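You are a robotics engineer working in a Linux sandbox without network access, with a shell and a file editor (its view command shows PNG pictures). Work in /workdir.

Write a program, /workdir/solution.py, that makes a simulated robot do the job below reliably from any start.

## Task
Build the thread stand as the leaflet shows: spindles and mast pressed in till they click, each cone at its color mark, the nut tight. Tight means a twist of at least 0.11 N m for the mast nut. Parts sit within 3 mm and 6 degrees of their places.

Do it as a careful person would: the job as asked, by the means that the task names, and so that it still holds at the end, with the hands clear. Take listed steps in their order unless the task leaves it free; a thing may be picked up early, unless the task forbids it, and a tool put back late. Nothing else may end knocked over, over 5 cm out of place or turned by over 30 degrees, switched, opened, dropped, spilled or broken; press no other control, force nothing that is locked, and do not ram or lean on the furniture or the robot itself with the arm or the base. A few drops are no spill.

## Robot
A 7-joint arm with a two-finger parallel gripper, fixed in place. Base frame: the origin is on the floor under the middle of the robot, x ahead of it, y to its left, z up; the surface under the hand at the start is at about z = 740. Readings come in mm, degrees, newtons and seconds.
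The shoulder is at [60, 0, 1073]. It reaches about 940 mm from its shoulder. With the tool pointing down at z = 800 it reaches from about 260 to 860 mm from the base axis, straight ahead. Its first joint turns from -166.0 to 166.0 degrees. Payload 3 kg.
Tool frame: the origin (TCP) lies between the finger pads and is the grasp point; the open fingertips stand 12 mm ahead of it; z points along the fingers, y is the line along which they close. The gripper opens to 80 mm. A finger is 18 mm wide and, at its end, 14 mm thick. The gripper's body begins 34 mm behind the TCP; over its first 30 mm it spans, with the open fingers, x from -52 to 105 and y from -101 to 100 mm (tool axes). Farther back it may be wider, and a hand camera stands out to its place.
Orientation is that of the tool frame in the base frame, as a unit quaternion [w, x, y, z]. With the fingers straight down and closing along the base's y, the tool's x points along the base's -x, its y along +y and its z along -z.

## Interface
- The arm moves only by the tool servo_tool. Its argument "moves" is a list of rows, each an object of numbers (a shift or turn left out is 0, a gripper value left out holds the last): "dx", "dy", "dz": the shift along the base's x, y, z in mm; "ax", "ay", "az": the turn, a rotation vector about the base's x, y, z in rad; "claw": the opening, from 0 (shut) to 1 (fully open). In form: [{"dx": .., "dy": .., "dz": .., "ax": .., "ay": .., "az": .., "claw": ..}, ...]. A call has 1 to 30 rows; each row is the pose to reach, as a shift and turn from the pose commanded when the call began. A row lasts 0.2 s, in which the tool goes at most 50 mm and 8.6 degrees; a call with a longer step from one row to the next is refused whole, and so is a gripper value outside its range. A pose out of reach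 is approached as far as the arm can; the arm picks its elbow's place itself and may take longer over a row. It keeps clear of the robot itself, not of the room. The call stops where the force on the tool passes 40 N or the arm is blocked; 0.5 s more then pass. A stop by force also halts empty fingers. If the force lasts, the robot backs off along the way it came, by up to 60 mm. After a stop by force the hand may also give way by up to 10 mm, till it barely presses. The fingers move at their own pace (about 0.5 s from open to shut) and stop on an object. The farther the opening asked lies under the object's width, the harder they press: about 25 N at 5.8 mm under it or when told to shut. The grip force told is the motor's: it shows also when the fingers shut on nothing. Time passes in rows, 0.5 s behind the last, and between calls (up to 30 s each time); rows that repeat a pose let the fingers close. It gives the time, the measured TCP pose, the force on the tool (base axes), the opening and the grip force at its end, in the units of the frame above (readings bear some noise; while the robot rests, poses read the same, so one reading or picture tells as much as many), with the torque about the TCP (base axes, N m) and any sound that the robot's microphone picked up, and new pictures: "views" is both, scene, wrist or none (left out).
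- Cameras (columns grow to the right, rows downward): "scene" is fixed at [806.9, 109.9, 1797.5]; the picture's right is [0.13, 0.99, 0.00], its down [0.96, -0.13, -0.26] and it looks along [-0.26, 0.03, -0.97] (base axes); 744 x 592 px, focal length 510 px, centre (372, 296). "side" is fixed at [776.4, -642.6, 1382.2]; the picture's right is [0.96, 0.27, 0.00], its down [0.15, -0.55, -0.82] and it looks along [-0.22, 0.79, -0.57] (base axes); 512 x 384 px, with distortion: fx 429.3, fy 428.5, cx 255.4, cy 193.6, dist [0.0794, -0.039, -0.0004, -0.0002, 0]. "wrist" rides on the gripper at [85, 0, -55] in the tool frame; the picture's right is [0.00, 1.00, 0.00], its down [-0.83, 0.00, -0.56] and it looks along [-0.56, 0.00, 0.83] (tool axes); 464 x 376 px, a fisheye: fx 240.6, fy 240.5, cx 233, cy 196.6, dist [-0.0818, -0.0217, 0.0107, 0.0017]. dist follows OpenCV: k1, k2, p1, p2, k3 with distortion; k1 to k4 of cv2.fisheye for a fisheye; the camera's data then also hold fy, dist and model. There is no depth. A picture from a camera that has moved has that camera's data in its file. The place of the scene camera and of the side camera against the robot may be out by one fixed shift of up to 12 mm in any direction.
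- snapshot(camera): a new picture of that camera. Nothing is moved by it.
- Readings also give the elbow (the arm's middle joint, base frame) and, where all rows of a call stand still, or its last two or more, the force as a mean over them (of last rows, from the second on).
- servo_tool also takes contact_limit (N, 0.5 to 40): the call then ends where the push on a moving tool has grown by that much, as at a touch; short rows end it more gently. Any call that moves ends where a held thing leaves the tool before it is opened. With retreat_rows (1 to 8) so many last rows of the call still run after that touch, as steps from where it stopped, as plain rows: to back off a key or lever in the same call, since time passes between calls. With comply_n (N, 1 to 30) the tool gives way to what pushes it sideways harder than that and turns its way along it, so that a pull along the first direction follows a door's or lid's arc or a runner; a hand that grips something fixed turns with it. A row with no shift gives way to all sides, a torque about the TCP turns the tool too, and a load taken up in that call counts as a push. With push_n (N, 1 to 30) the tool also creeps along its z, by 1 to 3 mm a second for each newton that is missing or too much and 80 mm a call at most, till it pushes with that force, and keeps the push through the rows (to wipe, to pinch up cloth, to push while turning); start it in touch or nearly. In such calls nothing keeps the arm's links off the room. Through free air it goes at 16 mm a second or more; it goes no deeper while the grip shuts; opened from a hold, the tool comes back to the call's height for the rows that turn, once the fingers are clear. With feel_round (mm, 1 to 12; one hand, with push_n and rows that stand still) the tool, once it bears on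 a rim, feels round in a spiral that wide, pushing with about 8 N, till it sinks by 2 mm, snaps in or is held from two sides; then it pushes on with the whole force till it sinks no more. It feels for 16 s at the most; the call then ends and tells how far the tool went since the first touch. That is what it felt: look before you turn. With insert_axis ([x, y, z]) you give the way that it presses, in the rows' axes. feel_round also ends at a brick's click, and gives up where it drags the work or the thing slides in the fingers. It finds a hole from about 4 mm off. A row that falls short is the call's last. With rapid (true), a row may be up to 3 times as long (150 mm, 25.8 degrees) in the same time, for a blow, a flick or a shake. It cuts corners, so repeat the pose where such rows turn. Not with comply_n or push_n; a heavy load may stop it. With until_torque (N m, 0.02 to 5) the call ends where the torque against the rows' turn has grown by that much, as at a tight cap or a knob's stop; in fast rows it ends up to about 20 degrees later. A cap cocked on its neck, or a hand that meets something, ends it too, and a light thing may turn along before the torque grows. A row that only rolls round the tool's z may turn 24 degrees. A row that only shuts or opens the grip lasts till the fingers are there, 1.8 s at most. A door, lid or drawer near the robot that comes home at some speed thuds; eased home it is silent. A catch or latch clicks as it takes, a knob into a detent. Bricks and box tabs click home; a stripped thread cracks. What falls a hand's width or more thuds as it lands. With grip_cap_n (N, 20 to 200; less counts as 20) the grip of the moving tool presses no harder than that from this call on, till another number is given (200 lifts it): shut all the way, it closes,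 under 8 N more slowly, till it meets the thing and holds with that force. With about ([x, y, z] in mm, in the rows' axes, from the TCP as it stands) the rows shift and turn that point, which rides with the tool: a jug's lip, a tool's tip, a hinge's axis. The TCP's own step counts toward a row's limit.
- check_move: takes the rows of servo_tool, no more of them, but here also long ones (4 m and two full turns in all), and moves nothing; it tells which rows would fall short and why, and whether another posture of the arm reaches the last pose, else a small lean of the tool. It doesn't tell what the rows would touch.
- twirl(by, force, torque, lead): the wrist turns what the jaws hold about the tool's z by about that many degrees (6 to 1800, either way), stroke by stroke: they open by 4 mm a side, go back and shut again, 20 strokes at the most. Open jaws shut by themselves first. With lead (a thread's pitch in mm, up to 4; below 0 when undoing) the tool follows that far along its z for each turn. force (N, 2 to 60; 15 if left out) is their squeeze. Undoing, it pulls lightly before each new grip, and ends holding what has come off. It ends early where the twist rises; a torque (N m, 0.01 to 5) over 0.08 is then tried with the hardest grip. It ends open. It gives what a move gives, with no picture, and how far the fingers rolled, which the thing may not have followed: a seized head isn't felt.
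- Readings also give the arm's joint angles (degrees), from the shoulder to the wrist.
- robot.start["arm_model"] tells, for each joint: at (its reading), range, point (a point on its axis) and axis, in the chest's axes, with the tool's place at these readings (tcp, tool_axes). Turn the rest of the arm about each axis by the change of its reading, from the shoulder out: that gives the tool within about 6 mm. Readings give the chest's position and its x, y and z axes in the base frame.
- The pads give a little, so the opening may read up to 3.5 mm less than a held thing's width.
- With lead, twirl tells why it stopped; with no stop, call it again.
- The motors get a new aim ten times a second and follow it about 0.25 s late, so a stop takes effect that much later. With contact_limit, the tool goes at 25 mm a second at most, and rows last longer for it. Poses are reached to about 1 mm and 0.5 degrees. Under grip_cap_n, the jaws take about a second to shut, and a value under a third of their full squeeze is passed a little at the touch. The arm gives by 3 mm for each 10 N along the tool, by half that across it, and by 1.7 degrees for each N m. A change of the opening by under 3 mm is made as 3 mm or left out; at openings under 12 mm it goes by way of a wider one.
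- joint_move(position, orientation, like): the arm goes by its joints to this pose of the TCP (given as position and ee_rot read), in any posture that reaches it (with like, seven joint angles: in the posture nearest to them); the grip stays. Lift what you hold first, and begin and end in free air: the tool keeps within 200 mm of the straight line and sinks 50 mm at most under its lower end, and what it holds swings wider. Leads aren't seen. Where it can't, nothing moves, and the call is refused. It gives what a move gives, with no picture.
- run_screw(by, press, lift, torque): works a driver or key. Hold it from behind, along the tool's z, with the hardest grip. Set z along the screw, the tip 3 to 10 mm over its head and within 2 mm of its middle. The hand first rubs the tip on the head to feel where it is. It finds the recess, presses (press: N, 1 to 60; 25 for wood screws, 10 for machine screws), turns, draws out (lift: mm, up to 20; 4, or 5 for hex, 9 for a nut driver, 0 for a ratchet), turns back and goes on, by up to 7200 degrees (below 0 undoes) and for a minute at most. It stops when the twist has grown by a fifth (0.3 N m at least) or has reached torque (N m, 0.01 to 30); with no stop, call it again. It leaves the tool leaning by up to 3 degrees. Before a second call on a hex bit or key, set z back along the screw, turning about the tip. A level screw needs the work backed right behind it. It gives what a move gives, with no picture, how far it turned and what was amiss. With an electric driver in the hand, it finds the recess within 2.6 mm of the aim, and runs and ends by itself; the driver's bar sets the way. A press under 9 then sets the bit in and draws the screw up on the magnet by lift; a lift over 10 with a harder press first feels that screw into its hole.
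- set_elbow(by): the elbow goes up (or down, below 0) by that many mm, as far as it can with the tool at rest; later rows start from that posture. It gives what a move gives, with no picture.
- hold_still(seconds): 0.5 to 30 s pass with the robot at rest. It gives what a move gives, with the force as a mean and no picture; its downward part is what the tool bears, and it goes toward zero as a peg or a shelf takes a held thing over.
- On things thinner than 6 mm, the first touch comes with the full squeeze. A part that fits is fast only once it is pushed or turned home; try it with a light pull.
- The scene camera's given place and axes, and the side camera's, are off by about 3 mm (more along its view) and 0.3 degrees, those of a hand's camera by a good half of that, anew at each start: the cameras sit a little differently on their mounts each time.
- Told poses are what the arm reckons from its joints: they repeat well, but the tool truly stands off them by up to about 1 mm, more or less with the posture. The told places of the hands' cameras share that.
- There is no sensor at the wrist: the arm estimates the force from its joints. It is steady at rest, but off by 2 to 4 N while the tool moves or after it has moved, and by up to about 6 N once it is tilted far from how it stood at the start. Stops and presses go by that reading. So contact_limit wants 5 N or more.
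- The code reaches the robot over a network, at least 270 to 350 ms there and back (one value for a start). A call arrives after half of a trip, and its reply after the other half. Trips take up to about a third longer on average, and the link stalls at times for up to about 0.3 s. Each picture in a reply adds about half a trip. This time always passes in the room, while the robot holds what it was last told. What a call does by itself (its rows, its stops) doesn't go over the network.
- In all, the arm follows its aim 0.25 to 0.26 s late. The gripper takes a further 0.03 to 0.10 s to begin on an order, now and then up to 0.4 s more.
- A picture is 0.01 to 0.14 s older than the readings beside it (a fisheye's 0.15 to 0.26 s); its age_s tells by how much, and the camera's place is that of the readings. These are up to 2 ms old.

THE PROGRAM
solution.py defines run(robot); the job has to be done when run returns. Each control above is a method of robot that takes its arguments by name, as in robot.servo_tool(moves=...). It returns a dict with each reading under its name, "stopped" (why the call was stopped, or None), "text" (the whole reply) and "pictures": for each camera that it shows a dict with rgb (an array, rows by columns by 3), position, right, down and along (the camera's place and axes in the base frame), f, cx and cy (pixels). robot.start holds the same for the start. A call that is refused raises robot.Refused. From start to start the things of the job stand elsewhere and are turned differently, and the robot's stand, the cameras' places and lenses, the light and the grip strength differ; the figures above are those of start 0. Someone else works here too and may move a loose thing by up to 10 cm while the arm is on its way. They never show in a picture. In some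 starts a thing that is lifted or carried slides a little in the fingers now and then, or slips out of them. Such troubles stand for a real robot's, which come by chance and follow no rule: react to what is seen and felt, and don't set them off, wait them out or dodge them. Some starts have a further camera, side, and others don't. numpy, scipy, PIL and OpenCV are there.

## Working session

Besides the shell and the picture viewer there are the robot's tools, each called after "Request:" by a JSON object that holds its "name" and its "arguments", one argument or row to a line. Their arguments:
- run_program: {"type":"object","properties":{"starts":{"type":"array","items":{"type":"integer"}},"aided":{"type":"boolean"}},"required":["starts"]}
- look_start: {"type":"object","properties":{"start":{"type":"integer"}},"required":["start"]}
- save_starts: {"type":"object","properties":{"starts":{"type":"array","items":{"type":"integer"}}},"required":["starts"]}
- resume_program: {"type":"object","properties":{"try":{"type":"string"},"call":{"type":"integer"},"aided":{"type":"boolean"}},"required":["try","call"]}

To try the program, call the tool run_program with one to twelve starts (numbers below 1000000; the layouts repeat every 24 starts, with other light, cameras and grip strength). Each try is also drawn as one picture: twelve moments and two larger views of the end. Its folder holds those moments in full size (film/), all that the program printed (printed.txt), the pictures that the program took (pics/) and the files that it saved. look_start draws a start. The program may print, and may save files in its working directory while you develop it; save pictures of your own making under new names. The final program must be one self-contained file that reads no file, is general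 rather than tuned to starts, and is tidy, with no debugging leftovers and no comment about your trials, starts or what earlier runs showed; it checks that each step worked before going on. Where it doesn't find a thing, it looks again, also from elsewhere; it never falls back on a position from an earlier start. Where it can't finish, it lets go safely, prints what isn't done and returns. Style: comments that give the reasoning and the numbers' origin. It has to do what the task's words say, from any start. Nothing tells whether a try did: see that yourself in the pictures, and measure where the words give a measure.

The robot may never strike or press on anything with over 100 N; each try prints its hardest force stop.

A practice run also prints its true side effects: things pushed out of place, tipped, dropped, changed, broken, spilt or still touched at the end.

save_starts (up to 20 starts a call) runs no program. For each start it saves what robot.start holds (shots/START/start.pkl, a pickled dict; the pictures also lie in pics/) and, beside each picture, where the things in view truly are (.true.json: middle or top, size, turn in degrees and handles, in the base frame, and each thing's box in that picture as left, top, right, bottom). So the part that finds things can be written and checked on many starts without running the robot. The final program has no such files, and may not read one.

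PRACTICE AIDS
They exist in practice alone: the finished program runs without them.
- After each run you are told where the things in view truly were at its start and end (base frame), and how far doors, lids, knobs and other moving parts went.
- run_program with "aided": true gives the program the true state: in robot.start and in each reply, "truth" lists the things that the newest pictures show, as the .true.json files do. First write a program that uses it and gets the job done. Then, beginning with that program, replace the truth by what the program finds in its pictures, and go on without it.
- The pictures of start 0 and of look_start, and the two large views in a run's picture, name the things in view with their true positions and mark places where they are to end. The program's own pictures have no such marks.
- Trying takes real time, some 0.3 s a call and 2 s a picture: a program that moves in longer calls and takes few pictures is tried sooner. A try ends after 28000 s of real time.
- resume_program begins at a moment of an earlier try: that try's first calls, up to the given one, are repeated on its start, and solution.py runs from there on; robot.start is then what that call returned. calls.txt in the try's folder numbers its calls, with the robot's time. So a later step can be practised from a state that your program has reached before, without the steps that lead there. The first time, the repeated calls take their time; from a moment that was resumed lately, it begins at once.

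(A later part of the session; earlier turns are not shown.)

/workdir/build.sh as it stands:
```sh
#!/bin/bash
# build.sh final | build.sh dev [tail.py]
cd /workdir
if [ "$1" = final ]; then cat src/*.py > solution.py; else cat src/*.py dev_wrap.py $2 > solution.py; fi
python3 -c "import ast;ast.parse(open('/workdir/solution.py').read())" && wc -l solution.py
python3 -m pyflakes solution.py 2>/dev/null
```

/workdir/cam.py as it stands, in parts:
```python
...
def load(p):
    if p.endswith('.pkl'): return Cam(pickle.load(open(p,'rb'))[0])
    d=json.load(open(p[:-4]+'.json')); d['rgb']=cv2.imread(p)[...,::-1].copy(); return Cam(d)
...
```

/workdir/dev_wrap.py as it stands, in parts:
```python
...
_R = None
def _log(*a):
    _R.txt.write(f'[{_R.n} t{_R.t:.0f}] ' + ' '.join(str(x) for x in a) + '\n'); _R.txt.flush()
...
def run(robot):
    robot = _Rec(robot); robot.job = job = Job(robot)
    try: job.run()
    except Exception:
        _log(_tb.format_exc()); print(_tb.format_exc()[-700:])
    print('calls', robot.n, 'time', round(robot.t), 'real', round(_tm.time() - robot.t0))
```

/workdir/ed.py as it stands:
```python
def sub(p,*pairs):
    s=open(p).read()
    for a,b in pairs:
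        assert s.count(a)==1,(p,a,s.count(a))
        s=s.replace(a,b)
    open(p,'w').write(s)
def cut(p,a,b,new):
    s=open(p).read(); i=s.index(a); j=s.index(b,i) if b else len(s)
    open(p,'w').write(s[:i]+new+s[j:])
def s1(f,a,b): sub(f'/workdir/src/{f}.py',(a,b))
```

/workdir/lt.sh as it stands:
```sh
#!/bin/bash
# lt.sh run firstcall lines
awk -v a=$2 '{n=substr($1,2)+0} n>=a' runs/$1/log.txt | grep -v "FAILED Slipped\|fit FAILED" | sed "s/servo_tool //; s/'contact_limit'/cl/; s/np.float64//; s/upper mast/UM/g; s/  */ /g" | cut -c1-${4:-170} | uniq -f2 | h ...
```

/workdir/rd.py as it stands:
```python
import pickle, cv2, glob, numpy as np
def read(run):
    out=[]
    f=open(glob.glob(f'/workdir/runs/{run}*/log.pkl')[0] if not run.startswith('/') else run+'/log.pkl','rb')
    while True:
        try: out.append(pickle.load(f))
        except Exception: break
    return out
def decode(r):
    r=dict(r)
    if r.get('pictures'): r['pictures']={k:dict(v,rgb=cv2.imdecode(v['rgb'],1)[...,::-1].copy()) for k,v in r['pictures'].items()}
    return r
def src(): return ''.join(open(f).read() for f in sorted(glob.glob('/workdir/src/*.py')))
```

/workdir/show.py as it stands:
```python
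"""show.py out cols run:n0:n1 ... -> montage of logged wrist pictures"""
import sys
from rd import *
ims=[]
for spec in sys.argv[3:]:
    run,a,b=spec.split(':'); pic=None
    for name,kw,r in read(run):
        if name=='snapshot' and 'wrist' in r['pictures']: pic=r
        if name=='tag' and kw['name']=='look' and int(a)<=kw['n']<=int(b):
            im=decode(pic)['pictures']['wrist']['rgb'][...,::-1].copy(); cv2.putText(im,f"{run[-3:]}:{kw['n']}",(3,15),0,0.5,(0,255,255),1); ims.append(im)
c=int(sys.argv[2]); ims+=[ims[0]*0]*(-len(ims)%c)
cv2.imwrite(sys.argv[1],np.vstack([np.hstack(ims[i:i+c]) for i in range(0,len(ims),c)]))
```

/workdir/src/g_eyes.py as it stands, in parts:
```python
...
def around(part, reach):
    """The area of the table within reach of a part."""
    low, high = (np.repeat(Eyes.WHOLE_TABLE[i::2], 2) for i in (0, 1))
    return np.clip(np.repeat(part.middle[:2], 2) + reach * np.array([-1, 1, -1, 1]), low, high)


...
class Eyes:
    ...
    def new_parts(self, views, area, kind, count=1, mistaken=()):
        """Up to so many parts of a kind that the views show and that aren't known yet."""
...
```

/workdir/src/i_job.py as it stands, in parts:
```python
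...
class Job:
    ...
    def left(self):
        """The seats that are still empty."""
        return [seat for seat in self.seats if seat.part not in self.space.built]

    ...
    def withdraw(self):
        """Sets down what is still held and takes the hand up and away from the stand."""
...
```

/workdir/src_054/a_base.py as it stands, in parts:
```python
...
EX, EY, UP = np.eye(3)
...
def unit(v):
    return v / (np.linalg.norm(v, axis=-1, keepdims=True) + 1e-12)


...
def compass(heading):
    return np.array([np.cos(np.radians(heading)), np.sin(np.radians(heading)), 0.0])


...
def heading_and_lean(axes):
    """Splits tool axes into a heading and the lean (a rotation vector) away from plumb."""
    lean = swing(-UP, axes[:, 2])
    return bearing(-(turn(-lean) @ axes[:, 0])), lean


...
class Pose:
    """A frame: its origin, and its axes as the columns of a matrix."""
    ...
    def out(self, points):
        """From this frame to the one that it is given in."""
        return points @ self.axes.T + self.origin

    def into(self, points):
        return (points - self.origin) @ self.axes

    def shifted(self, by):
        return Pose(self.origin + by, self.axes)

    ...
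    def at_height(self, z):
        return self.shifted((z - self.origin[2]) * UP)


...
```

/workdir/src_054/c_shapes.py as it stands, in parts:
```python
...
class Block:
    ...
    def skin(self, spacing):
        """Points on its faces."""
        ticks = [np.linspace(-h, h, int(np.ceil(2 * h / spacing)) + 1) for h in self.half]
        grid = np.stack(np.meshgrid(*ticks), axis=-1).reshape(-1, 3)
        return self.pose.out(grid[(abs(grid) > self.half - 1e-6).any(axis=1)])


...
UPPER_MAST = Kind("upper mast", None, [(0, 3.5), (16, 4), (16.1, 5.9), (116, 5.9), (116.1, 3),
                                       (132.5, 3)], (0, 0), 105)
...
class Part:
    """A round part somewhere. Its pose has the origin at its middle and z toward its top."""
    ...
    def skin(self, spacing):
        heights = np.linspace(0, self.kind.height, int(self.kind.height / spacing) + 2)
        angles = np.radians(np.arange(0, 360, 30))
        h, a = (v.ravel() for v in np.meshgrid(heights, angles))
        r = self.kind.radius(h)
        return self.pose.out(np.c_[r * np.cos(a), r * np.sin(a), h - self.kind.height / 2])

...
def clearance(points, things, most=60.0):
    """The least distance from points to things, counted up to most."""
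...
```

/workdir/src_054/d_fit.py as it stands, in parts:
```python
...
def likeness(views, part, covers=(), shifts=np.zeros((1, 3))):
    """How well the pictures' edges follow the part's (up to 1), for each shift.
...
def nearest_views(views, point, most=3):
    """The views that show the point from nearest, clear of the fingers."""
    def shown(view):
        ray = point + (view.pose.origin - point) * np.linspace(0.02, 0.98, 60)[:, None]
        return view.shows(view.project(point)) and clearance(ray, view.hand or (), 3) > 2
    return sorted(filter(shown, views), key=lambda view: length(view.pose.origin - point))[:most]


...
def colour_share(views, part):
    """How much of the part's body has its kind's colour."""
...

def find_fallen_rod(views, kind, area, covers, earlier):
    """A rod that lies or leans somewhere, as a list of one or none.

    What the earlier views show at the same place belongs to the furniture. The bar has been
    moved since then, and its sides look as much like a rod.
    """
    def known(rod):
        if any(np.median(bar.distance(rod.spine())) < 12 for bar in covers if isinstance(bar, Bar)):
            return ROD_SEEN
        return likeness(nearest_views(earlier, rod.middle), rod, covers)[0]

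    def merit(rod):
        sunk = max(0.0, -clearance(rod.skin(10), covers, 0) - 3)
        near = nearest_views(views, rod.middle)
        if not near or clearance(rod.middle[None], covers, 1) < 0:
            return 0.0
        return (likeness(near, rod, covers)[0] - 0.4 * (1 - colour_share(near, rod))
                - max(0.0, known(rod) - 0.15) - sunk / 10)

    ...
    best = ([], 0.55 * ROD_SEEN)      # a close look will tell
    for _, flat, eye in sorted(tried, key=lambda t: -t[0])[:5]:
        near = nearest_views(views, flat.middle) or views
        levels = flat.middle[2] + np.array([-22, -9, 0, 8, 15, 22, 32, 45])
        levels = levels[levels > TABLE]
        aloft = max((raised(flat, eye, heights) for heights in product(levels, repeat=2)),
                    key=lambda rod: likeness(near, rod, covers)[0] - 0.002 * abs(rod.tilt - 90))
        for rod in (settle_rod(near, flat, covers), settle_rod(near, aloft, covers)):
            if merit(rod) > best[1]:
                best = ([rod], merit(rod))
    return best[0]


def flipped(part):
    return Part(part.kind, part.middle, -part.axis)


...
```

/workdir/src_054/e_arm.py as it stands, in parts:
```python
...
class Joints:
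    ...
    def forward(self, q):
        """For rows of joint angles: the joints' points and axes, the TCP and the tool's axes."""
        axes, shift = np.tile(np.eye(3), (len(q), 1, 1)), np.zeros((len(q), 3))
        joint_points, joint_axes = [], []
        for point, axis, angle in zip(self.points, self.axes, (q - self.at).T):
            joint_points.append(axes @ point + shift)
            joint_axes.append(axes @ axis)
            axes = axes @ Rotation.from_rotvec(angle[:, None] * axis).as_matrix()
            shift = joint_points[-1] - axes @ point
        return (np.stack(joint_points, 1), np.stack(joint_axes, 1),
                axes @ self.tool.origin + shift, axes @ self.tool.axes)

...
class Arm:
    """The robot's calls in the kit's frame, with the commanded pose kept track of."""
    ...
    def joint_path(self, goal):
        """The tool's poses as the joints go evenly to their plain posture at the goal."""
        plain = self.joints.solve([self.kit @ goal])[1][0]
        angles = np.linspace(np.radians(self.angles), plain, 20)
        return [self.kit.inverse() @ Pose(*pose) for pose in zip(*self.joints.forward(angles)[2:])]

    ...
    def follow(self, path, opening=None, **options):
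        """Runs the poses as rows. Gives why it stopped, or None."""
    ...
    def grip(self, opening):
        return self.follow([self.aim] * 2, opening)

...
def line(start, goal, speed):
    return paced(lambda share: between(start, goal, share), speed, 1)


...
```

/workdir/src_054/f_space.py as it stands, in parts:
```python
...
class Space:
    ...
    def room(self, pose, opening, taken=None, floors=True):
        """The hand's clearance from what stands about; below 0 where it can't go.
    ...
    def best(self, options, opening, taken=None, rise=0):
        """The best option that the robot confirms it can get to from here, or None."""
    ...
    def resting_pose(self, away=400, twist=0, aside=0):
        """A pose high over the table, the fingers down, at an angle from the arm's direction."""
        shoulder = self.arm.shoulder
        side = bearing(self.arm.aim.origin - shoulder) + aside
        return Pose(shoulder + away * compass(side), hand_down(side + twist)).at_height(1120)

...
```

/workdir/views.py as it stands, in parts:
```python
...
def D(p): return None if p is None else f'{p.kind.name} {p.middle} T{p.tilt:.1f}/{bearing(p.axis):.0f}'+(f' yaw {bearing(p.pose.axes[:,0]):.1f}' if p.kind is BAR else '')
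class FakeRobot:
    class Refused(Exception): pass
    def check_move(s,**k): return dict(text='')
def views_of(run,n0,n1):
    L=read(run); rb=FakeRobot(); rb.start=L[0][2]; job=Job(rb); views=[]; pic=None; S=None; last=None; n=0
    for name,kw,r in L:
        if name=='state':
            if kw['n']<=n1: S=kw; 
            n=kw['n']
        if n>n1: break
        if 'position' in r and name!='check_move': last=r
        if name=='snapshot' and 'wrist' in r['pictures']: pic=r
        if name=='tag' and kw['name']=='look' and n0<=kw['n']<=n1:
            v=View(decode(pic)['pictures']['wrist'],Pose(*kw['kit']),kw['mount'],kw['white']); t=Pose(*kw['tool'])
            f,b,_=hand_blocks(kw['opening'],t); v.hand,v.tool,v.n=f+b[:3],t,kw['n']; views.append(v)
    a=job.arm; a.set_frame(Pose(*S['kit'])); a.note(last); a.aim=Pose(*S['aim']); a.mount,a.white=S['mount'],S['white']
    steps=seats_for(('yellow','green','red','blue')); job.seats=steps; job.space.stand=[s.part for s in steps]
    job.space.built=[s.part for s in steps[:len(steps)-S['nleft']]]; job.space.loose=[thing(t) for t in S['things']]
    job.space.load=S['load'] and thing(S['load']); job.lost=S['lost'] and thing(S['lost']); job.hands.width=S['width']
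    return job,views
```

```bash
cd /workdir; cat > /tmp/p.py <<'E'
from views import *
import inspect
_,E=views_of('054_start181',0,60)
E=E[9:]
job,V=views_of('054_start181',539,557)
covers=job.space.floors[2:]+job.space.covers()
area=around(job.lost,190); kind=UPPER_MAST
s=src(); a=s.index('def find_fallen_rod'); b=s.index('def flipped')
t=s[a:b].replace("            if merit(rod) > best[1]:","            n_=nearest_views(views,rod.middle); print(round(_,2),D(flat),'->',D(rod),round(merit(rod),2),likeness(n_,rod,covers)*100,round(colour_share(n_,rod),2),round(known(rod),2),round(clearance(rod.skin(10), covers, 0),1))\n            if merit(rod) > best[1]:")
exec(t)
print([D(r) for r in find_fallen_rod(V,kind,area,covers,E)])
print([D(r) for r in job.eyes.new_parts(V,area,kind)])
E
OMP_NUM_THREADS=1 timeout 550 python3 - < /tmp/p.py
```

```text
0.29 upper mast [ -4.   30.  754.9] T90.0/0 -> upper mast [ -8.9  30.2 754.9] T90.0/-2 0.4 [44.] 0.91 0.1 -1.0
0.29 upper mast [ -4.   30.  754.9] T90.0/0 -> upper mast [ -8.7  30.7 754.9] T90.0/-2 0.4 [43.7] 0.9 0.09 -1.1
0.28 upper mast [ 20.5 -92.8 776.9] T90.0/6 -> upper mast [  3.1 -93.7 776.9] T90.0/8 -0.17 [10.1] 0.47 0.0 -3.6
0.28 upper mast [ 20.5 -92.8 776.9] T90.0/6 -> upper mast [  5.8 -89.5 776.9] T90.0/9 -0.03 [15.5] 0.53 -0.01 -1.4
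0.27 upper mast [ -2.9  28.9 754.9] T90.0/0 -> upper mast [ -8.9  30.2 754.9] T90.0/-2 0.4 [44.] 0.91 0.09 -1.0
0.27 upper mast [ -2.9  28.9 754.9] T90.0/0 -> upper mast [ -8.6  21.2 754.9] T90.0/6 0.28 [35.4] 0.81 0.13 0.0
0.23 upper mast [-80.4  33.3 754.9] T90.0/174 -> upper mast [-83.1  33.1 757.7] T87.5/175 0.11 [23.] 0.77 0.18 -2.8
0.23 upper mast [-80.4  33.3 754.9] T90.0/174 -> upper mast [-49.   27.3 755.1] T89.8/173 0.03 [17.5] 0.72 0.19 -1.9
0.23 upper mast [-234.4  -23.6  772.9] T90.0/0 -> upper mast [-232.7  -21.2  772.9] T90.0/-1 0.16 [26.8] 0.8 0.18 -0.0
0.23 upper mast [-234.4  -23.6  772.9] T90.0/0 -> upper mast [-231.   -19.4  772.9] T90.0/8 0.09 [25.3] 0.75 0.22 0.0
['upper mast [ -8.9  30.2 754.9] T90.0/-2']
['upper mast [ -8.9  30.2 754.9] T90.0/-2']
```

```bash
cd /workdir; sed -n 1,16p runs/054_start181/log.txt | cut -c1-160; sed -n 210,220p runs/054_start181/log.txt | cut -c1-200; cat > /tmp/p.py <<'E'
from views import *
_,E=views_of('054_start181',0,60)
job,V=views_of('054_start181',539,557)
covers=job.space.floors[2:]+job.space.covers()
r=Part(UPPER_MAST,[-8.9,30.2,754.9],compass(-2))
for v in E: print(v.n,v.pose.origin,likeness([v],r,covers)*100)
print([v.n for v in nearest_views(E[-9:],r.middle)])
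print([D(r) for r in find_fallen_rod(V,UPPER_MAST,around(job.lost,190),covers,E[-9:])])
job.eyes.earlier=E[-9:]
print([D(r) for r in job.eyes.new_parts(V,around(job.lost,190),UPPER_MAST)])
E
OMP_NUM_THREADS=1 timeout 550 python3 - < /tmp/p.py; grep -n "imencode" dev_wrap.py
```

```text
[19 t25] kit [708.8 312.2   0. ] -45.1 [0.56, 1.3, 3.95, -0.07, 0.15, 0.01] shoulder [-236.9 -679.8 1072.9]
[22 t32] marks ('yellow', 'green', 'red', 'blue')
[28 t40] rods ['spindle [-384.8  -10.3  794.6] T0.2/122', 'spindle [-344.8  -10.4  794.6] T0.4/128', 'spindle [-304.9  -10.3  794.7] T0.3/94', 'spindle [-265.  
[31 t46] noted guide bar [' [ -0.1  -0.1 765.2] T0.0/-19 yaw 0.0 true-est [-0.3  0.8 -0.2] T0']
[49 t69] noted red cone [' [ 235.2 -160.2  802.2] T0.0/163 true-est [ 0.2  0.7 -0.2] T0']
[49 t69] noted yellow cone [' [ 383.9 -214.   801.8] T0.0/21 true-est [-0.   1.   0.2] T0']
[49 t69] noted green cone [' [235.4 -55.7 801.8] T0.0/110 true-est [-0.2  0.9  0.2] T0']
[49 t69] noted blue cone [' [372.  -31.7 802.1] T0.0/101 true-est [-0.4  1.9 -0.1] T0']
[49 t69] noted foam pad [' [-291.7 -196.4  753.6] T0.0/148 ', ' [-147.8 -252.2  753.4] T0.0/87 ', ' [-269.9  -85.   753. ] T0.0/-56 ', ' [-341.8   50.2  750.4] 
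[49 t69] noted nut [' [ 263.  -249.9  756.9] T0.0/158 ']
[49 t69] noted cone holder [' [ 170.6 -280.7  768. ] T2.1/-154 ', ' [ 104.9 -240.1  768.2] T0.0/-73 ', ' [ -88.1 -329.1  753.5] T90.1/-85 ', ' [-308.4 -281.4  7
[53 t102] look_at guide bar [  0.1  -0.4 766.3] T0.4/-179 yaw -0.0 L 0.89 was [-0.2  0.2 -1.1] true-est [-0.5  1.1 -1.3] T0
[56 t106] look_again guide bar [  0.2  -0.3 765.4] T0.0/-14 yaw -0.0 L 0.87 was [-0.1 -0.1  0.9] true-est [-0.6  1.  -0.4] T0
[59 t111]     servo_tool {'contact_limit': 7} z 770.3 F [ 0.6 -0.6 -0.6] op 31.1 []
[61 t114] TOOK guide bar head 180 lean 16 slant 0 op 21.7 43.8 load [0.2 0.  5.1]
[64 t124]     servo_tool {'contact_limit': 5} z 752.7 F [0.4 0.6 0.8] op 21.7 []
[526 t824] look_at upper mast [-185.   -10.3  817.2] T0.2/67 L 0.61 was [ 0.1 -0.   0. ] 
[530 t827] look_again upper mast [-184.9  -10.1  817.7] T0.2/-44 L 0.63 was [-0.  -0.2 -0.5] 
[534 t833]     servo_tool {'contact_limit': 7} z 856.5 F [ 0.1  1.3 -0.8] op 29.4 []
[536 t837] TOOK upper mast head 165 lean 0 slant 0 op 12.0 44.1 load [0.6 0.  0.1]
[538 t840] DROP upper mast row 6 of 14 foot [-77.5 -51.3 789. ] way [14.6 -5.6 19.5]
[538 t840] bring FAILED Slipped it slipped out of the fingers
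[538 t840] fit FAILED Slipped it slipped out of the fingers
[538 t840] upper mast: it slipped out of the fingers
[556 t867] noted upper mast []
[580 t927] noted upper mast []
[613 t1006] noted upper mast [' [-250.9   -1.7  772.9] T90.0/-1 ']
4 [  -0.8 -188.1 1031.7] [10.8]
7 [  60.6 -140.9  947.2] [18.4]
10 [  -2.  -213.3  907. ] [-2.8]
13 [  -1.9 -129.7  937. ] [18.3]
16 [ -59.  -137.   946.7] [32.9]
19 [-36.6 -85.6 961.1] [29.7]
22 [  -1.8 -301.6  898.8] [16.2]
25 [-346.6  -92.4  964.3] [56.]
28 [-254.4  -87.3  963.9] [36.8]
31 [ -1.4 -41.5 931. ] [5.7]
34 [ 328.4 -211.5  950.3] [25.9]
37 [ 328.3 -271.2 1011.6] [35.7]
40 [ 108.2 -311.6 1011.5] [1.3]
43 [-111.5 -311.7 1011.3] [9.]
46 [-331.7 -281.4 1011.5] [38.]
49 [-331.6  -61.6 1011.5] [37.]
53 [ 12.2  -2.2 931.4] [4.7]
56 [ 82.6 -25.3 849.1] [20.1]
[56, 53, 31]
['upper mast [ -8.9  30.2 754.9] T90.0/-2']
['upper mast [ -8.9  30.2 754.9] T90.0/-2']
18:            r['pictures'] = {k: dict(v, rgb=cv2.imencode('.jpg', v['rgb'][..., ::-1], [cv2.IMWRITE_JPEG_QUALITY, 97])[1]) for k, v in r['pictures'].items()}
```

```bash
cd /workdir; python3 mkres.py 054_start183 898; cat > tail_x.py <<'E'

_go = Arm.go
_once = [True]
def _go2(self, goal, speed=Arm.CAREFUL, opening=None):
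    sp = _R.job.space
    if _once[0] and sp.load is not None and sp.load.kind is UPPER_MAST and speed == 10:
        _once[0] = False
        self.grip(20); _go(self, self.aim.shifted(26 * UP), 10); self.grip(0)
        _log('FORCED stud hold', self.opening)
    return _go(self, goal, speed, opening)
Arm.go = _go2
def after(job):
    if job.left[0].kind is not UPPER_MAST: job.space.built.append(job.left[0].part)
    job.prepare = lambda: None; job.run()
E
./build.sh dev "tail_res.py tail_x.py"; awk 'length>100' src/*.py; grep -n "survey\|sweeps" dev_wrap.py
```

```text
3063 solution.py
```

Request:
{"name": "resume_program", "arguments": {
  "try": "054_start183",
  "call": 898
}}

```text
start 183: the program ran to its end; ended at 1908 s after 137 calls; force stops 0; side effects: none; picture: runs/055_start183/film.png
truly, at the start (base frame, mm): foam pad middle [435.0, 66.0, 753.0], turned 1.0 degrees; cone holder middle [310.0, 96.0, 768.0], turned 142.0 degrees; yellow thread cone middle [364.0, -666.0, 802.0], turned 167.0 degrees; foam pad middle [351.0, -246.0, 753.0], turned 93.0 degrees; cone holder middle [268.0, -346.0, 763.0], turned 5.0 degrees; green thread cone middle [517.0, -515.0, 802.0], turned -90.0 degrees; foam pad middle [329.0, -96.0, 753.0], turned 15.0 degrees; cone holder middle [323.0, -14.0, 768.0], turned -48.0 degrees; red thread cone middle [412.0, -515.0, 802.0], turned -90.0 degrees; foam pad middle [471.0, -17.0, 753.0], turned -53.0 degrees; cone holder middle [332.0, -385.0, 768.0], turned -90.0 degrees; blue thread cone middle [493.0, -632.0, 802.0], turned 162.0 degrees; thread guide bar middle [572.0, -280.0, 765.0], turned -90.0 degrees; spindle middle [562.0, 105.0, 794.0], turned -90.0 degrees; spindle middle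 [562.0, 65.0, 794.0], turned -90.0 degrees; spindle middle [562.0, 25.0, 794.0], turned -90.0 degrees
truly, at the end (base frame, mm): foam pad middle [445.0, -243.0, 775.0], turned -58.0 degrees; cone holder middle [446.0, -392.0, 799.0], turned 59.0 degrees; yellow thread cone middle [446.0, -168.0, 833.0], turned -150.0 degrees; foam pad middle [444.0, -168.0, 775.0], turned 119.0 degrees; cone holder middle [445.0, -243.0, 799.0], turned 20.0 degrees; green thread cone middle [446.0, -243.0, 833.0], turned -120.0 degrees; foam pad middle [445.0, -392.0, 775.0], turned -17.0 degrees; cone holder middle [445.0, -318.0, 799.0], turned -93.0 degrees; red thread cone middle [446.0, -317.0, 833.0], turned 29.0 degrees; foam pad middle [445.0, -317.0, 775.0], turned -98.0 degrees; cone holder middle [446.0, -168.0, 799.0], turned -74.0 degrees; blue thread cone middle [446.0, -393.0, 833.0], turned 106.0 degrees; thread guide bar middle [490.0, -279.0, 975.0], turned -90.0 degrees; spindle middle [445.0, -318.0, 800.0], turned -149.0 degrees; spindle middle [445.0, -243.0, 800.0], turned -136.0 degrees; spindle middle [445.0, -393.0, 800.0], turned -149.0 degrees
upper mast: it slid through the fingers down to its stud
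The thread stand is built.
calls 1035 time 1907 real 660
```

```bash
cd /workdir; ./lt.sh 055_start183 899 22; python3 mkres.py 054_start178 755; ./build.sh dev tail_res.py
```

```text
[903 t1582] look_at UM [-184.9 -10. 817.3] T0.3/-91 L 0.56 was [-0.2 -0.1 0.1] 
[907 t1585] look_again UM [-184.9 -10.1 818.1] T0.5/-118 L 0.79 was [-0. 0.1 -0.8] 
[911 t1590] {cl: 7} z 857.8 F [-1.3 0.8 1.3] op 29.6 []
[915 t1596] FORCED stud hold 4.9
[917 t1600] {cl: 7} z 882.9 F [-1.4 0.7 2.1] op 4.9 ['stopped in row 8: touch']
[918 t1602] {cl: 7} z 882.9 F [-0.7 0.8 1.9] op 4.9 ['stopped in row 3: touch']
[921 t1606] take FAILED Lost it slid through the fingers down to its stud UM [-185.2 -10.1 817.3] T0.1/-119
[937 t1629] noted UM [' [-185.3 -10.2 817.2] T0.1/-42 ']
[940 t1635] look_at UM [-185. -10.4 817.2] T0.2/-51 L 0.58 was [-0.3 0.1 0. ] 
[940 t1635] SEARCH UM [-185. -10.4 817.2] T0.2/-51
[945 t1639] look_at UM [-185.5 -10.2 817.1] T0.2/-28 L 0.61 was [ 0.4 -0.2 0. ] 
[949 t1642] look_again UM [-185.4 -10.1 817. ] T0.2/-77 L 0.76 was [-0.1 -0.1 0.2] 
[953 t1648] {cl: 7} z 855.8 F [-1.8 0.6 0.9] op 29.9 []
[955 t1651] TOOK UM head 105 lean 0 slant 0 op 12.0 29.1 load [ 0.7 -0. -0. ]
[958 t1655] check_load UM L 0.59 -> 0.59 shift [ 0. -0. -0.] foot [ 0. -0. -0.] turn [ 0. -0. -0.] 
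[959 t1658] brought UM ('head 90 lean 0', 'goal z', (960.0), 'short', 0, 'off', array([0.3, 0.7]))
[960 t1660] {cl: 7} z 961.3 F [-1.1 1.5 1.4] op 12.0 ['stopped in row 8: touch']
[961 t1662] {cl: 26.6} z 960.0 F [-4.5 4.5 24.2] op 12.0 ['heard: snap']
[964 t1667] BUILT UM 
[969 t1673] look_at guide bar [-497.5 -70.4 746.2] T0.6/90 yaw 90.2 L 0.88 was [-2.3 0.4 -2.2] 
[973 t1677] look_again guide bar [-497.5 -70.6 745.1] T0.1/88 yaw 90.2 L 0.85 was [-0. 0.3 1. ] 
[977 t1682] {cl: 7} z 754.1 F [-1.3 0.8 1.5] op 40.0 []
3049 solution.py
```

Request:
{"name": "resume_program", "arguments": {
  "try": "054_start178",
  "call": 755
}}

```text
start 178: the program ran to its end; ended at 1961 s after 1048 calls; force stops 0; side effects: ts cone yellow on the floor; picture: runs/056_start178/film.png
truly, at the start (base frame, mm): foam pad middle [56.0, 517.0, 753.0], turned -91.0 degrees; cone holder middle [201.0, 268.0, 759.0], turned -111.0 degrees; yellow thread cone middle [743.0, 393.0, 802.0], turned -131.0 degrees; foam pad middle [117.0, 444.0, 753.0], turned -15.0 degrees; cone holder middle [105.0, 269.0, 763.0], turned 108.0 degrees; green thread cone middle [615.0, 517.0, 802.0], turned 0.0 degrees; foam pad middle [19.0, 317.0, 753.0], turned -146.0 degrees; cone holder middle [654.0, 311.0, 768.0], turned -40.0 degrees; red thread cone middle [615.0, 412.0, 802.0], turned 0.0 degrees; foam pad middle [132.0, 346.0, 753.0], turned -111.0 degrees; cone holder middle [442.0, 349.0, 768.0], turned -72.0 degrees; blue thread cone middle [760.0, 523.0, 802.0], turned 96.0 degrees; thread guide bar middle [380.0, 572.0, 765.0], turned 0.0 degrees; spindle middle [-5.0, 562.0, 794.0], turned 0.0 degrees; spindle middle [35.0, 562.0, 794.0], turned 0.0 degrees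; spindle middle [75.0, 562.0, 794.0], turned 0.0 degrees
truly, at the end (base frame, mm): foam pad middle [493.0, 446.0, 775.0], turned -135.0 degrees; cone holder middle [418.0, 445.0, 799.0], turned -116.0 degrees; yellow thread cone middle [160.0, 270.0, 22.0], turned 127.0 degrees; foam pad middle [418.0, 446.0, 775.0], turned -3.0 degrees; cone holder middle [492.0, 445.0, 799.0], turned 2.0 degrees; green thread cone middle [342.0, 444.0, 833.0], turned 62.0 degrees; foam pad middle [269.0, 445.0, 775.0], turned 16.0 degrees; cone holder middle [342.0, 444.0, 799.0], turned 25.0 degrees; red thread cone middle [417.0, 445.0, 833.0], turned 16.0 degrees; foam pad middle [342.0, 445.0, 775.0], turned -95.0 degrees; cone holder middle [268.0, 445.0, 799.0], turned -160.0 degrees; blue thread cone middle [492.0, 446.0, 833.0], turned 171.0 degrees; thread guide bar middle [-119.0, 502.0, 744.0], turned -90.0 degrees; spindle middle [493.0, 445.0, 800.0], turned -47.0 degrees; spindle middle [418.0, 445.0, 800.0], turned -47.0 degrees; spindle middle [343.0, 445.0, 800.0], turned -32.0 degrees
upper mast: it has not clicked yet and needs a new hold from above
upper mast: it has not clicked yet and needs a new hold from above
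upper mast: it isn't where it was last seen
Stopped: no upper mast is to be seen.
Not fitted: upper mast, guide bar, nut.
The hand could not withdraw: the arm was stopped: out of reach.
calls 1383 time 1960 real 812
```

```bash
cd /workdir; ./lt.sh 056_start178 755 30; python3 show.py v/a.png 4 056_start178:755:815
```

```text
[758 t1328] check_load UM L 0.5 -> 0.5 shift [-0. 0. 0.] foot [ 0. 0. -0.] turn [-0. -0. 0.] 
[759 t1331] brought UM ('head 105 lean 65', 'goal z', (959.9), 'short', 0, 'off', array([-0.5, -0.3]))
[760 t1333] {cl: 7} z 960.4 F [-3.8 0.2 0.1] op 10.8 ['stopped in row 8: touch']
[761 t1335] {cl: 7} z 960.3 F [-3.8 0.7 -0.4] op 10.8 ['stopped in row 3: touch']
[767 t1348] joint_move {'position': [273.8672114288893, 338.08812359785225, 1120.0], 'orientation': [0.0, -0.4824841818276412, 0.8759046833338155, 0.0], 'like': [57.69114
[767 t1348] UNWIND True [ 55.9 -27.9 1.7 139.3 0.7 68.7 -0.7]
[772 t1352] look_at UM [ -1. -80.6 923.2] T0.2/-134 L 0.72 was [ 1. -0.4 0. ] 
[776 t1355] look_again UM [ -0.7 -80. 921.4] T0.0/54 L 0.72 was [-0.3 -0.6 1.8] 
[780 t1362] {cl: 7} z 960.2 F [ 0.5 2.7 -1.8] op 30.0 []
[782 t1365] TOOK UM head 60 lean 0 slant 0 op 12.0 42.9 load [ 0. -0. 0.2]
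[785 t1367] check_load UM L 0.57 -> 0.57 shift [-0. -0. 0.] foot [-0. -0. -0.] turn [-0. 0. -0.] 
[786 t1369] brought UM ('head 60 lean 0', 'goal z', (960.2), 'short', 0, 'off', array([-0.1, 0.1]))
[787 t1372] {cl: 7} z 960.2 F [-0.5 0.8 0.9] op 12.0 []
[788 t1374] {cl: 27.1} z 960.2 F [-2. -0.4 20.5] op 12.0 []
[789 t1376] {cl: 11.5} z 959.9 F [-1.7 1.9 1.1] op 12.0 ['stopped in row 10: touch']
[799 t1388] look_at FAILED Lost it isn't where it was last seen UM [ 0. -81. 923.2] T0.0/0
[799 t1388] take FAILED Lost it isn't where it was last seen UM [ 0. -81. 923.2] T0.0/0
[815 t1410] noted UM [' [ 215.8 -186.1 754.9] T90.0/-2 ']
[821 t1450] look_at FAILED Lost it isn't where it was last seen UM [ 215.8 -186.1 754.9] T90.0/-2
[821 t1450] noted UM []
[845 t1512] noted UM [' [-503.2 -347.1 745.9] T90.0/3 ']
[864 t1550] REFUSED joint_move it found no way there; nothing moved
[864 t1550] UNWIND False [ 55.9 12.6 55.4 164.7 -51.3 12.8 67.9]
[864 t1550] look_at FAILED NoView there is no place to look from UM [-503.2 -347.1 745.9] T90.0/3
[864 t1550] noted UM [' [-160.7 -289.3 745.9] T90.0/2 ']
[880 t1550] REFUSED joint_move it found no way there; nothing moved
[880 t1550] UNWIND False [ 55.9 12.6 55.4 164.7 -51.3 12.8 67.9]
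[880 t1550] look_at FAILED NoView there is no place to look from UM [-160.7 -289.3 745.9] T90.0/2
[880 t1550] noted UM []
[896 t1550] REFUSED joint_move it found no way there; nothing moved
```

View /workdir/v/a.png

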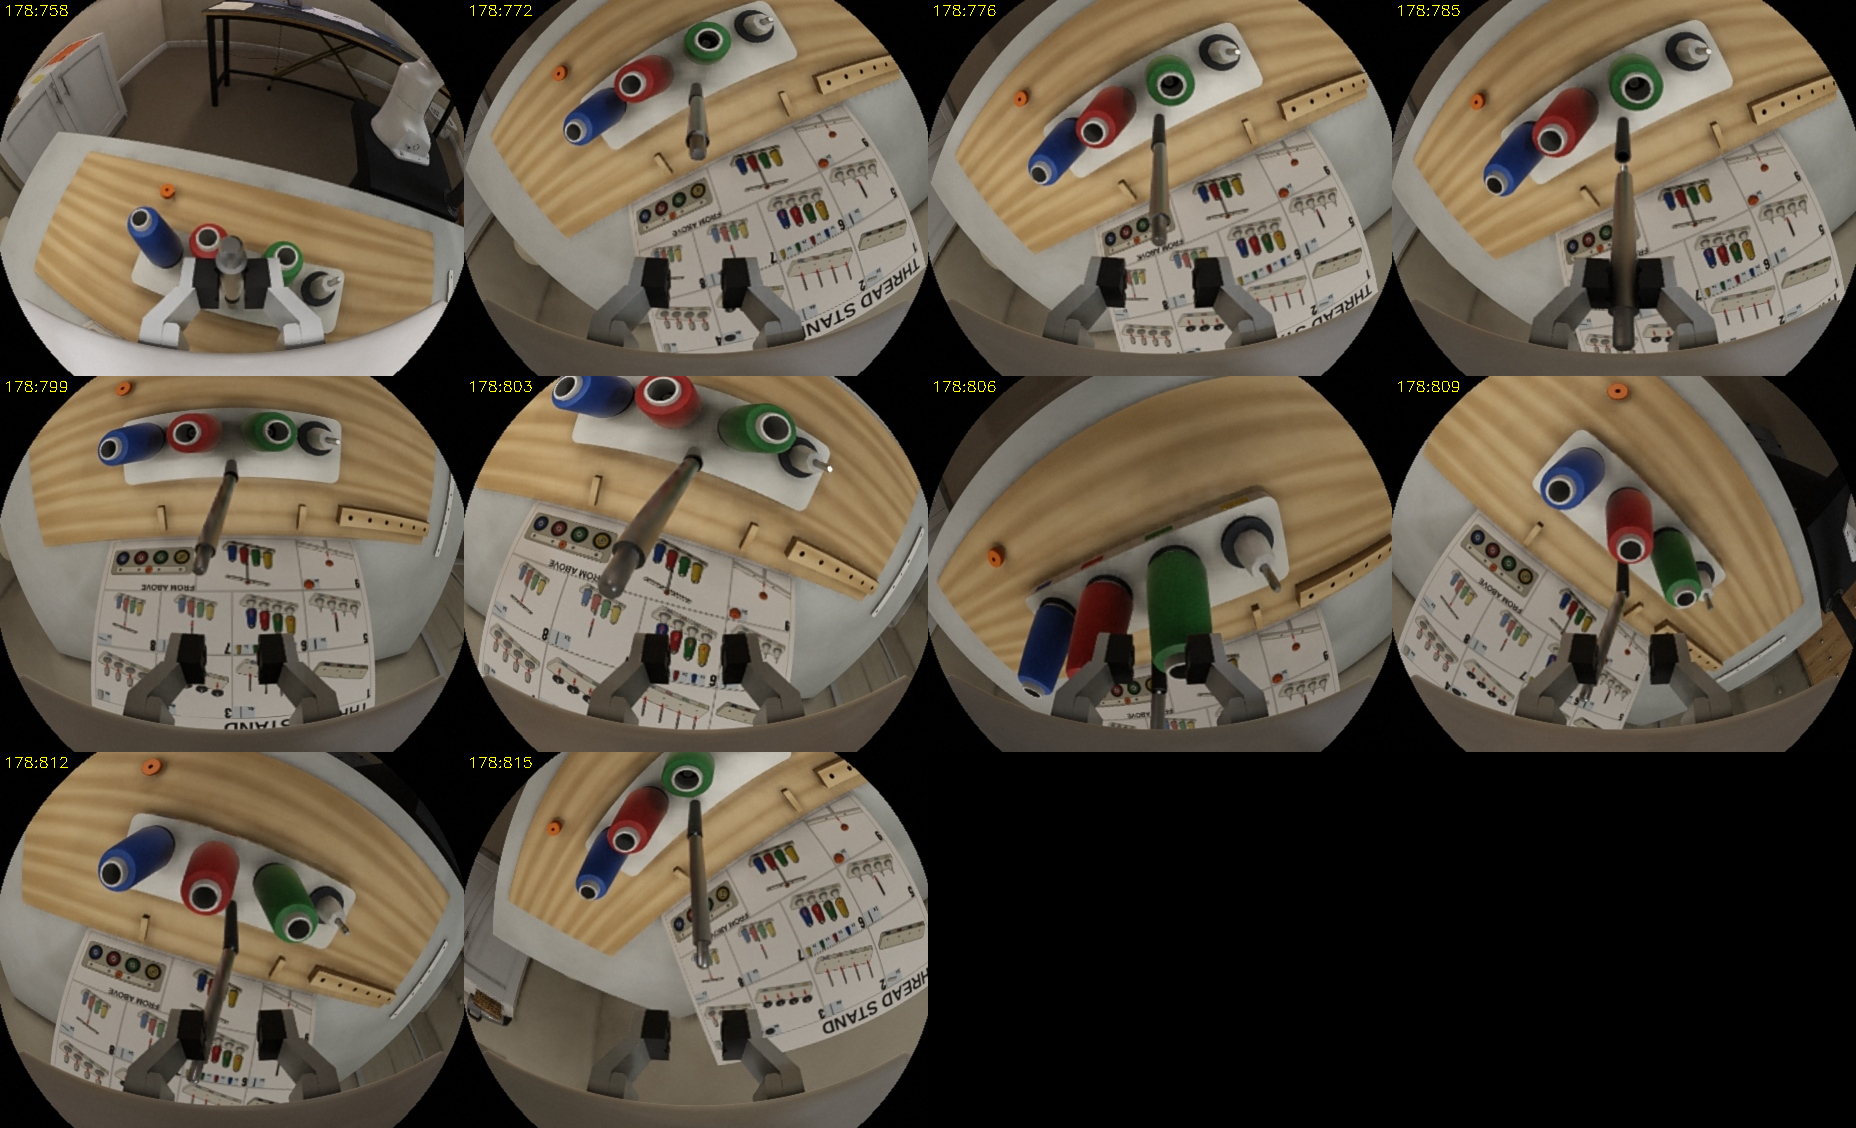

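```bash
cd /workdir; cat > /tmp/p.py <<'E'
from views import *
L=read('056_start178'); n=755; kit=None
for name,kw,r in L:
    if name=='state': kit=Pose(*kw['kit']); n=kw['n']; continue
    if name=='tag': continue
    if 834<=n<=866 and isinstance(r,dict) and kit is not None:
        if name=='check_move': print(n,name,r['text'][:230].replace('\n',' ')) if n in(845,846,847,856,857,858,859,860,861,862) else None
        elif 'position' in r and name!='snapshot': print(n,name,len(kw.get('moves',[])),kit.into(np.array(r['position'])),r.get('joint angles'),r.get('stopped'))
job,v=views_of('056_start178',845,845); print(job.arm.shoulder,job.arm.aim.origin,heading_and_lean(job.arm.aim.axes), np.degrees(job.arm.joints.low),np.degrees(job.arm.joints.high))
sp=job.space;arm=job.arm
for way in product((400, 500, 330), (0, 60, 120, -60)):
    g=sp.resting_pose(*way); print(way,min(sp.room(pose, arm.opening) for pose in arm.joint_path(g)[1:]))
E
OMP_NUM_THREADS=1 timeout 550 python3 - < /tmp/p.py; grep -c REFUSED runs/056_start178/log.txt; tail -12 runs/056_start178/log.txt | cut -c1-250
```

```text
834 servo_tool 10 [-330.4 -199.4  958.9] [63.5, -23.1, 30.1, 158.2, 17.1, 43.3, -11.2] None
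837 servo_tool 9 [-329.7   20.6  958.7] [58.9, 17.8, 33.6, 116.0, -12.4, 49.7, 9.3] None
840 servo_tool 9 [-110.    10.7  959.2] [44.7, 21.4, 27.4, 109.7, -11.9, 51.9, -12.1] None
843 servo_tool 9 [109.6  10.5 959.1] [37.8, 39.6, 21.2, 79.8, -14.6, 63.6, -28.9] None
845 check_move every row is in reach
846 servo_tool 27 [-506.1 -306.8  802.1] [55.9, 12.6, 55.4, 164.7, -51.3, 12.8, 67.9] None
856 check_move would fall short: row 1, 2, 3, 4, 5, 6, 7, 8, 9, 10, 11, 12, 13, 14, 15, 16 (row 1: the arm would meet the robot's body; short by 9.0 mm and 0.0 degrees; no clear posture reaches the last pose from here)
857 check_move would fall short: row 5, 6, 7, 8, 9, 10, 11, 12, 13, 14, 15, 16 (row 5: the arm would meet the robot's body; short by 4.0 mm and 17.0 degrees; another posture of the arm reaches the last pose)
858 check_move would fall short: row 2, 3, 4, 5, 6, 7, 8, 9, 10, 11, 12, 13, 14, 15, 16 (row 2: the arm would meet the robot's body; short by 19.0 mm and 0.0 degrees; no clear posture reaches the last pose from here; it does with the tool turned
859 check_move would fall short: row 2, 3, 4, 5, 6, 7, 8, 9, 10, 11, 12, 13, 14 (row 2: the arm would meet the robot's body; short by 18.0 mm and 0.0 degrees; no clear posture reaches the last pose from here; it does with the tool turned by [-11
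860 check_move would fall short: row 2, 3, 4, 5, 6, 7, 8, 9, 10, 11 (row 2: the arm would meet the robot's body; short by 19.0 mm and 0.0 degrees; no clear posture reaches the last pose from here; it does with the tool turned by [-11.0, 10.0, 0.
861 check_move would fall short: row 2, 3, 4, 5, 6, 7, 8, 9 (row 2: the arm would meet the robot's body; short by 16.0 mm and 0.0 degrees; no clear posture reaches the last pose from here; it does with the tool turned by [-1.0, 15.0, 0.0] degree
862 check_move would fall short: row 2, 3, 4, 5, 6 (row 2: the arm would meet the robot's body; short by 18.0 mm and 0.0 degrees; no clear posture reaches the last pose from here; it does with the tool turned by [-1.0, 15.0, 0.0] degrees about t
[-319.9 -571.6 1073.2] [110.   10.9 959.3] (90.0, array([ 0., -0.,  0.])) [-158.  -93. -158.    8. -156.  -27. -201.] [158.  93. 158. 172. 156. 173. 111.]
(400, 0) 28.5
(400, 60) 28.5
(400, 120) 28.5
(400, -60) 28.5
(500, 0) 28.5
(500, 60) 28.5
(500, 120) 28.5
(500, -60) 28.5
(330, 0) 28.5
(330, 60) 28.5
(330, 120) 28.5
(330, -60) 28.5
420
[1382 t1550] REFUSED joint_move it found no way there; nothing moved
[1382 t1550] REFUSED joint_move it found no way there; nothing moved
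[1382 t1550] REFUSED joint_move it found no way there; nothing moved
[1382 t1550] REFUSED joint_move it found no way there; nothing moved
[1382 t1550] REFUSED joint_move it found no way there; nothing moved
[1382 t1550] REFUSED joint_move it found no way there; nothing moved
[1382 t1550] REFUSED joint_move it found no way there; nothing moved
[1382 t1550] REFUSED joint_move it found no way there; nothing moved
[1382 t1550] REFUSED joint_move it found no way there; nothing moved
[1382 t1550] REFUSED joint_move it found no way there; nothing moved
[1382 t1550] UNWIND False [ 55.9  12.6  55.4 164.7 -51.3  12.8  67.9]
[1383 t1960]     servo_tool {} z 812.8 F [ 0.4  1.5 -3.3] op 22.8 ["out of reach, approached as far as the arm can: row 1 (row 1: the arm would meet the robot's body"]
```

```bash
cd /workdir; cat > /tmp/p.py <<'E'
from ed import *
s1('f_space','''        rises = (line(arm.aim, arm.aim.at_height(z), Arm.CAREFUL)
                 for z in np.arange(1100, arm.aim.origin[2], -50))
        arm.follow(next(filter(arm.could_follow, rises), []))
''','''        arm.follow(next(filter(arm.could_follow, self.rises()), []))
''')
s1('f_space','''    def unwind(self, by=70):
''','''    def rises(self):
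        """Yields ways up, the highest first. Near its body the arm may have to stretch out."""
        start = self.arm.aim
        outward = unit((start.origin - self.arm.shoulder) * [1, 1, 0]) + UP / 3
        legs = [line(start, start.shifted(step * outward), Arm.CAREFUL) for step in (60, 120)]
        legs = [leg for leg in legs if all(self.room(pose, self.arm.opening) > 0 for pose in leg)]
        for z, leg in product(np.arange(1100, start.origin[2] + 40, -50), [[start], *legs]):
            yield leg + line(leg[-1], leg[-1].at_height(z), Arm.CAREFUL)

    def unwind(self, by=70):
''')
E
python3 - < /tmp/p.py; python3 mkres.py 056_start178 846; cat > tail_x.py <<'E'

def after(job):
    job.space.built.append(job.left[0].part)
    print(job.space.unwind(by=25), job.arm.angles, job.arm.pose.origin)
    job.withdraw(); print(job.arm.angles, job.arm.pose.origin)
E
./build.sh dev "tail_res.py tail_x.py"; sed -n 844,848p runs/056_start178/calls.txt | cut -c1-100
```

```text
3061 solution.py
844 1512.0 s servo_tool
845 1512.3 s snapshot
846 1542.8 s check_move
847 1550.5 s servo_tool
848 1550.8 s snapshot
```

Request:
{"name": "resume_program", "arguments": {
  "try": "056_start178",
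  "call": 846
}}

```text
start 178: the program ran to its end; ended at 1546 s after 1 calls; force stops 0; side effects: ts cone yellow on the floor; picture: runs/057_start178/film.png
truly, at the start (base frame, mm): foam pad middle [56.0, 517.0, 753.0], turned -91.0 degrees; cone holder middle [201.0, 268.0, 759.0], turned -111.0 degrees; yellow thread cone middle [743.0, 393.0, 802.0], turned -131.0 degrees; foam pad middle [117.0, 444.0, 753.0], turned -15.0 degrees; cone holder middle [105.0, 269.0, 763.0], turned 108.0 degrees; green thread cone middle [615.0, 517.0, 802.0], turned 0.0 degrees; foam pad middle [19.0, 317.0, 753.0], turned -146.0 degrees; cone holder middle [654.0, 311.0, 768.0], turned -40.0 degrees; red thread cone middle [615.0, 412.0, 802.0], turned 0.0 degrees; foam pad middle [132.0, 346.0, 753.0], turned -111.0 degrees; cone holder middle [442.0, 349.0, 768.0], turned -72.0 degrees; blue thread cone middle [760.0, 523.0, 802.0], turned 96.0 degrees; thread guide bar middle [380.0, 572.0, 765.0], turned 0.0 degrees; spindle middle [-5.0, 562.0, 794.0], turned 0.0 degrees; spindle middle [35.0, 562.0, 794.0], turned 0.0 degrees; spindle middle [75.0, 562.0, 794.0], turned 0.0 degrees
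truly, at the end (base frame, mm): foam pad middle [493.0, 446.0, 775.0], turned -135.0 degrees; yellow thread cone middle [160.0, 270.0, 22.0], turned 127.0 degrees; foam pad middle [418.0, 446.0, 775.0], turned -3.0 degrees; green thread cone middle [342.0, 444.0, 833.0], turned 62.0 degrees; foam pad middle [269.0, 445.0, 775.0], turned 16.0 degrees; red thread cone middle [417.0, 445.0, 833.0], turned 16.0 degrees; foam pad middle [342.0, 445.0, 775.0], turned -95.0 degrees; cone holder middle [268.0, 445.0, 799.0], turned -160.0 degrees; blue thread cone middle [492.0, 446.0, 833.0], turned 171.0 degrees; thread guide bar middle [-119.0, 502.0, 744.0], turned -90.0 degrees; spindle middle [268.0, 445.0, 800.0], turned -17.0 degrees; black mast tube middle [380.0, 491.0, 813.0], turned -30.0 degrees; steel mast rod middle [388.0, 502.0, 920.0], turned 52.0 degrees; mast nut middle [536.0, 344.0, 757.0], turned -114.0 degrees; thread stand base middle [380.0, 459.0, 760.0], turned 0.0 degrees; thread stand board middle [380.0, 447.0, 753.0], turned 0.0 degrees
False [ 37.8  39.6  21.2  79.9 -14.6  63.5 -28.9] [109.6  10.5 959.1]
[ 33.  -29.7  18.  139.5   9.5  69.2  -8.4] [ -82.8 -250.2 1119.5]
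calls 847 time 1546 real 2
```

Request:
{"name": "resume_program", "arguments": {
  "try": "056_start178",
  "call": 847
}}

```text
start 178: the program ran to its end; ended at 1561 s after 5 calls; force stops 0; side effects: ts cone yellow on the floor; picture: runs/058_start178/film.png
truly, at the start (base frame, mm): foam pad middle [56.0, 517.0, 753.0], turned -91.0 degrees; cone holder middle [201.0, 268.0, 759.0], turned -111.0 degrees; yellow thread cone middle [743.0, 393.0, 802.0], turned -131.0 degrees; foam pad middle [117.0, 444.0, 753.0], turned -15.0 degrees; cone holder middle [105.0, 269.0, 763.0], turned 108.0 degrees; green thread cone middle [615.0, 517.0, 802.0], turned 0.0 degrees; foam pad middle [19.0, 317.0, 753.0], turned -146.0 degrees; cone holder middle [654.0, 311.0, 768.0], turned -40.0 degrees; red thread cone middle [615.0, 412.0, 802.0], turned 0.0 degrees; foam pad middle [132.0, 346.0, 753.0], turned -111.0 degrees; cone holder middle [442.0, 349.0, 768.0], turned -72.0 degrees; blue thread cone middle [760.0, 523.0, 802.0], turned 96.0 degrees; thread guide bar middle [380.0, 572.0, 765.0], turned 0.0 degrees; spindle middle [-5.0, 562.0, 794.0], turned 0.0 degrees; spindle middle [35.0, 562.0, 794.0], turned 0.0 degrees; spindle middle [75.0, 562.0, 794.0], turned 0.0 degrees
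truly, at the end (base frame, mm): foam pad middle [493.0, 446.0, 775.0], turned -135.0 degrees; yellow thread cone middle [160.0, 270.0, 22.0], turned 127.0 degrees; foam pad middle [418.0, 446.0, 775.0], turned -3.0 degrees; green thread cone middle [342.0, 444.0, 833.0], turned 62.0 degrees; foam pad middle [269.0, 445.0, 775.0], turned 16.0 degrees; red thread cone middle [417.0, 445.0, 833.0], turned 16.0 degrees; foam pad middle [342.0, 445.0, 775.0], turned -95.0 degrees; cone holder middle [268.0, 445.0, 799.0], turned -160.0 degrees; blue thread cone middle [492.0, 446.0, 833.0], turned 171.0 degrees; thread guide bar middle [-119.0, 502.0, 744.0], turned -90.0 degrees; spindle middle [268.0, 445.0, 800.0], turned -17.0 degrees; black mast tube middle [380.0, 491.0, 813.0], turned -30.0 degrees; steel mast rod middle [388.0, 502.0, 920.0], turned 52.0 degrees; mast nut middle [536.0, 344.0, 757.0], turned -114.0 degrees; thread stand base middle [380.0, 459.0, 760.0], turned 0.0 degrees; thread stand board middle [380.0, 447.0, 753.0], turned 0.0 degrees
True [ 52.2 -28.    1.3 139.5   0.6  68.5  -0.5] [ -82.5 -249.7 1120. ]
[ 52.2 -28.    1.4 139.5   0.6  68.5  -0.5] [ -82.4 -249.7 1119.8]
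calls 851 time 1561 real 6
```

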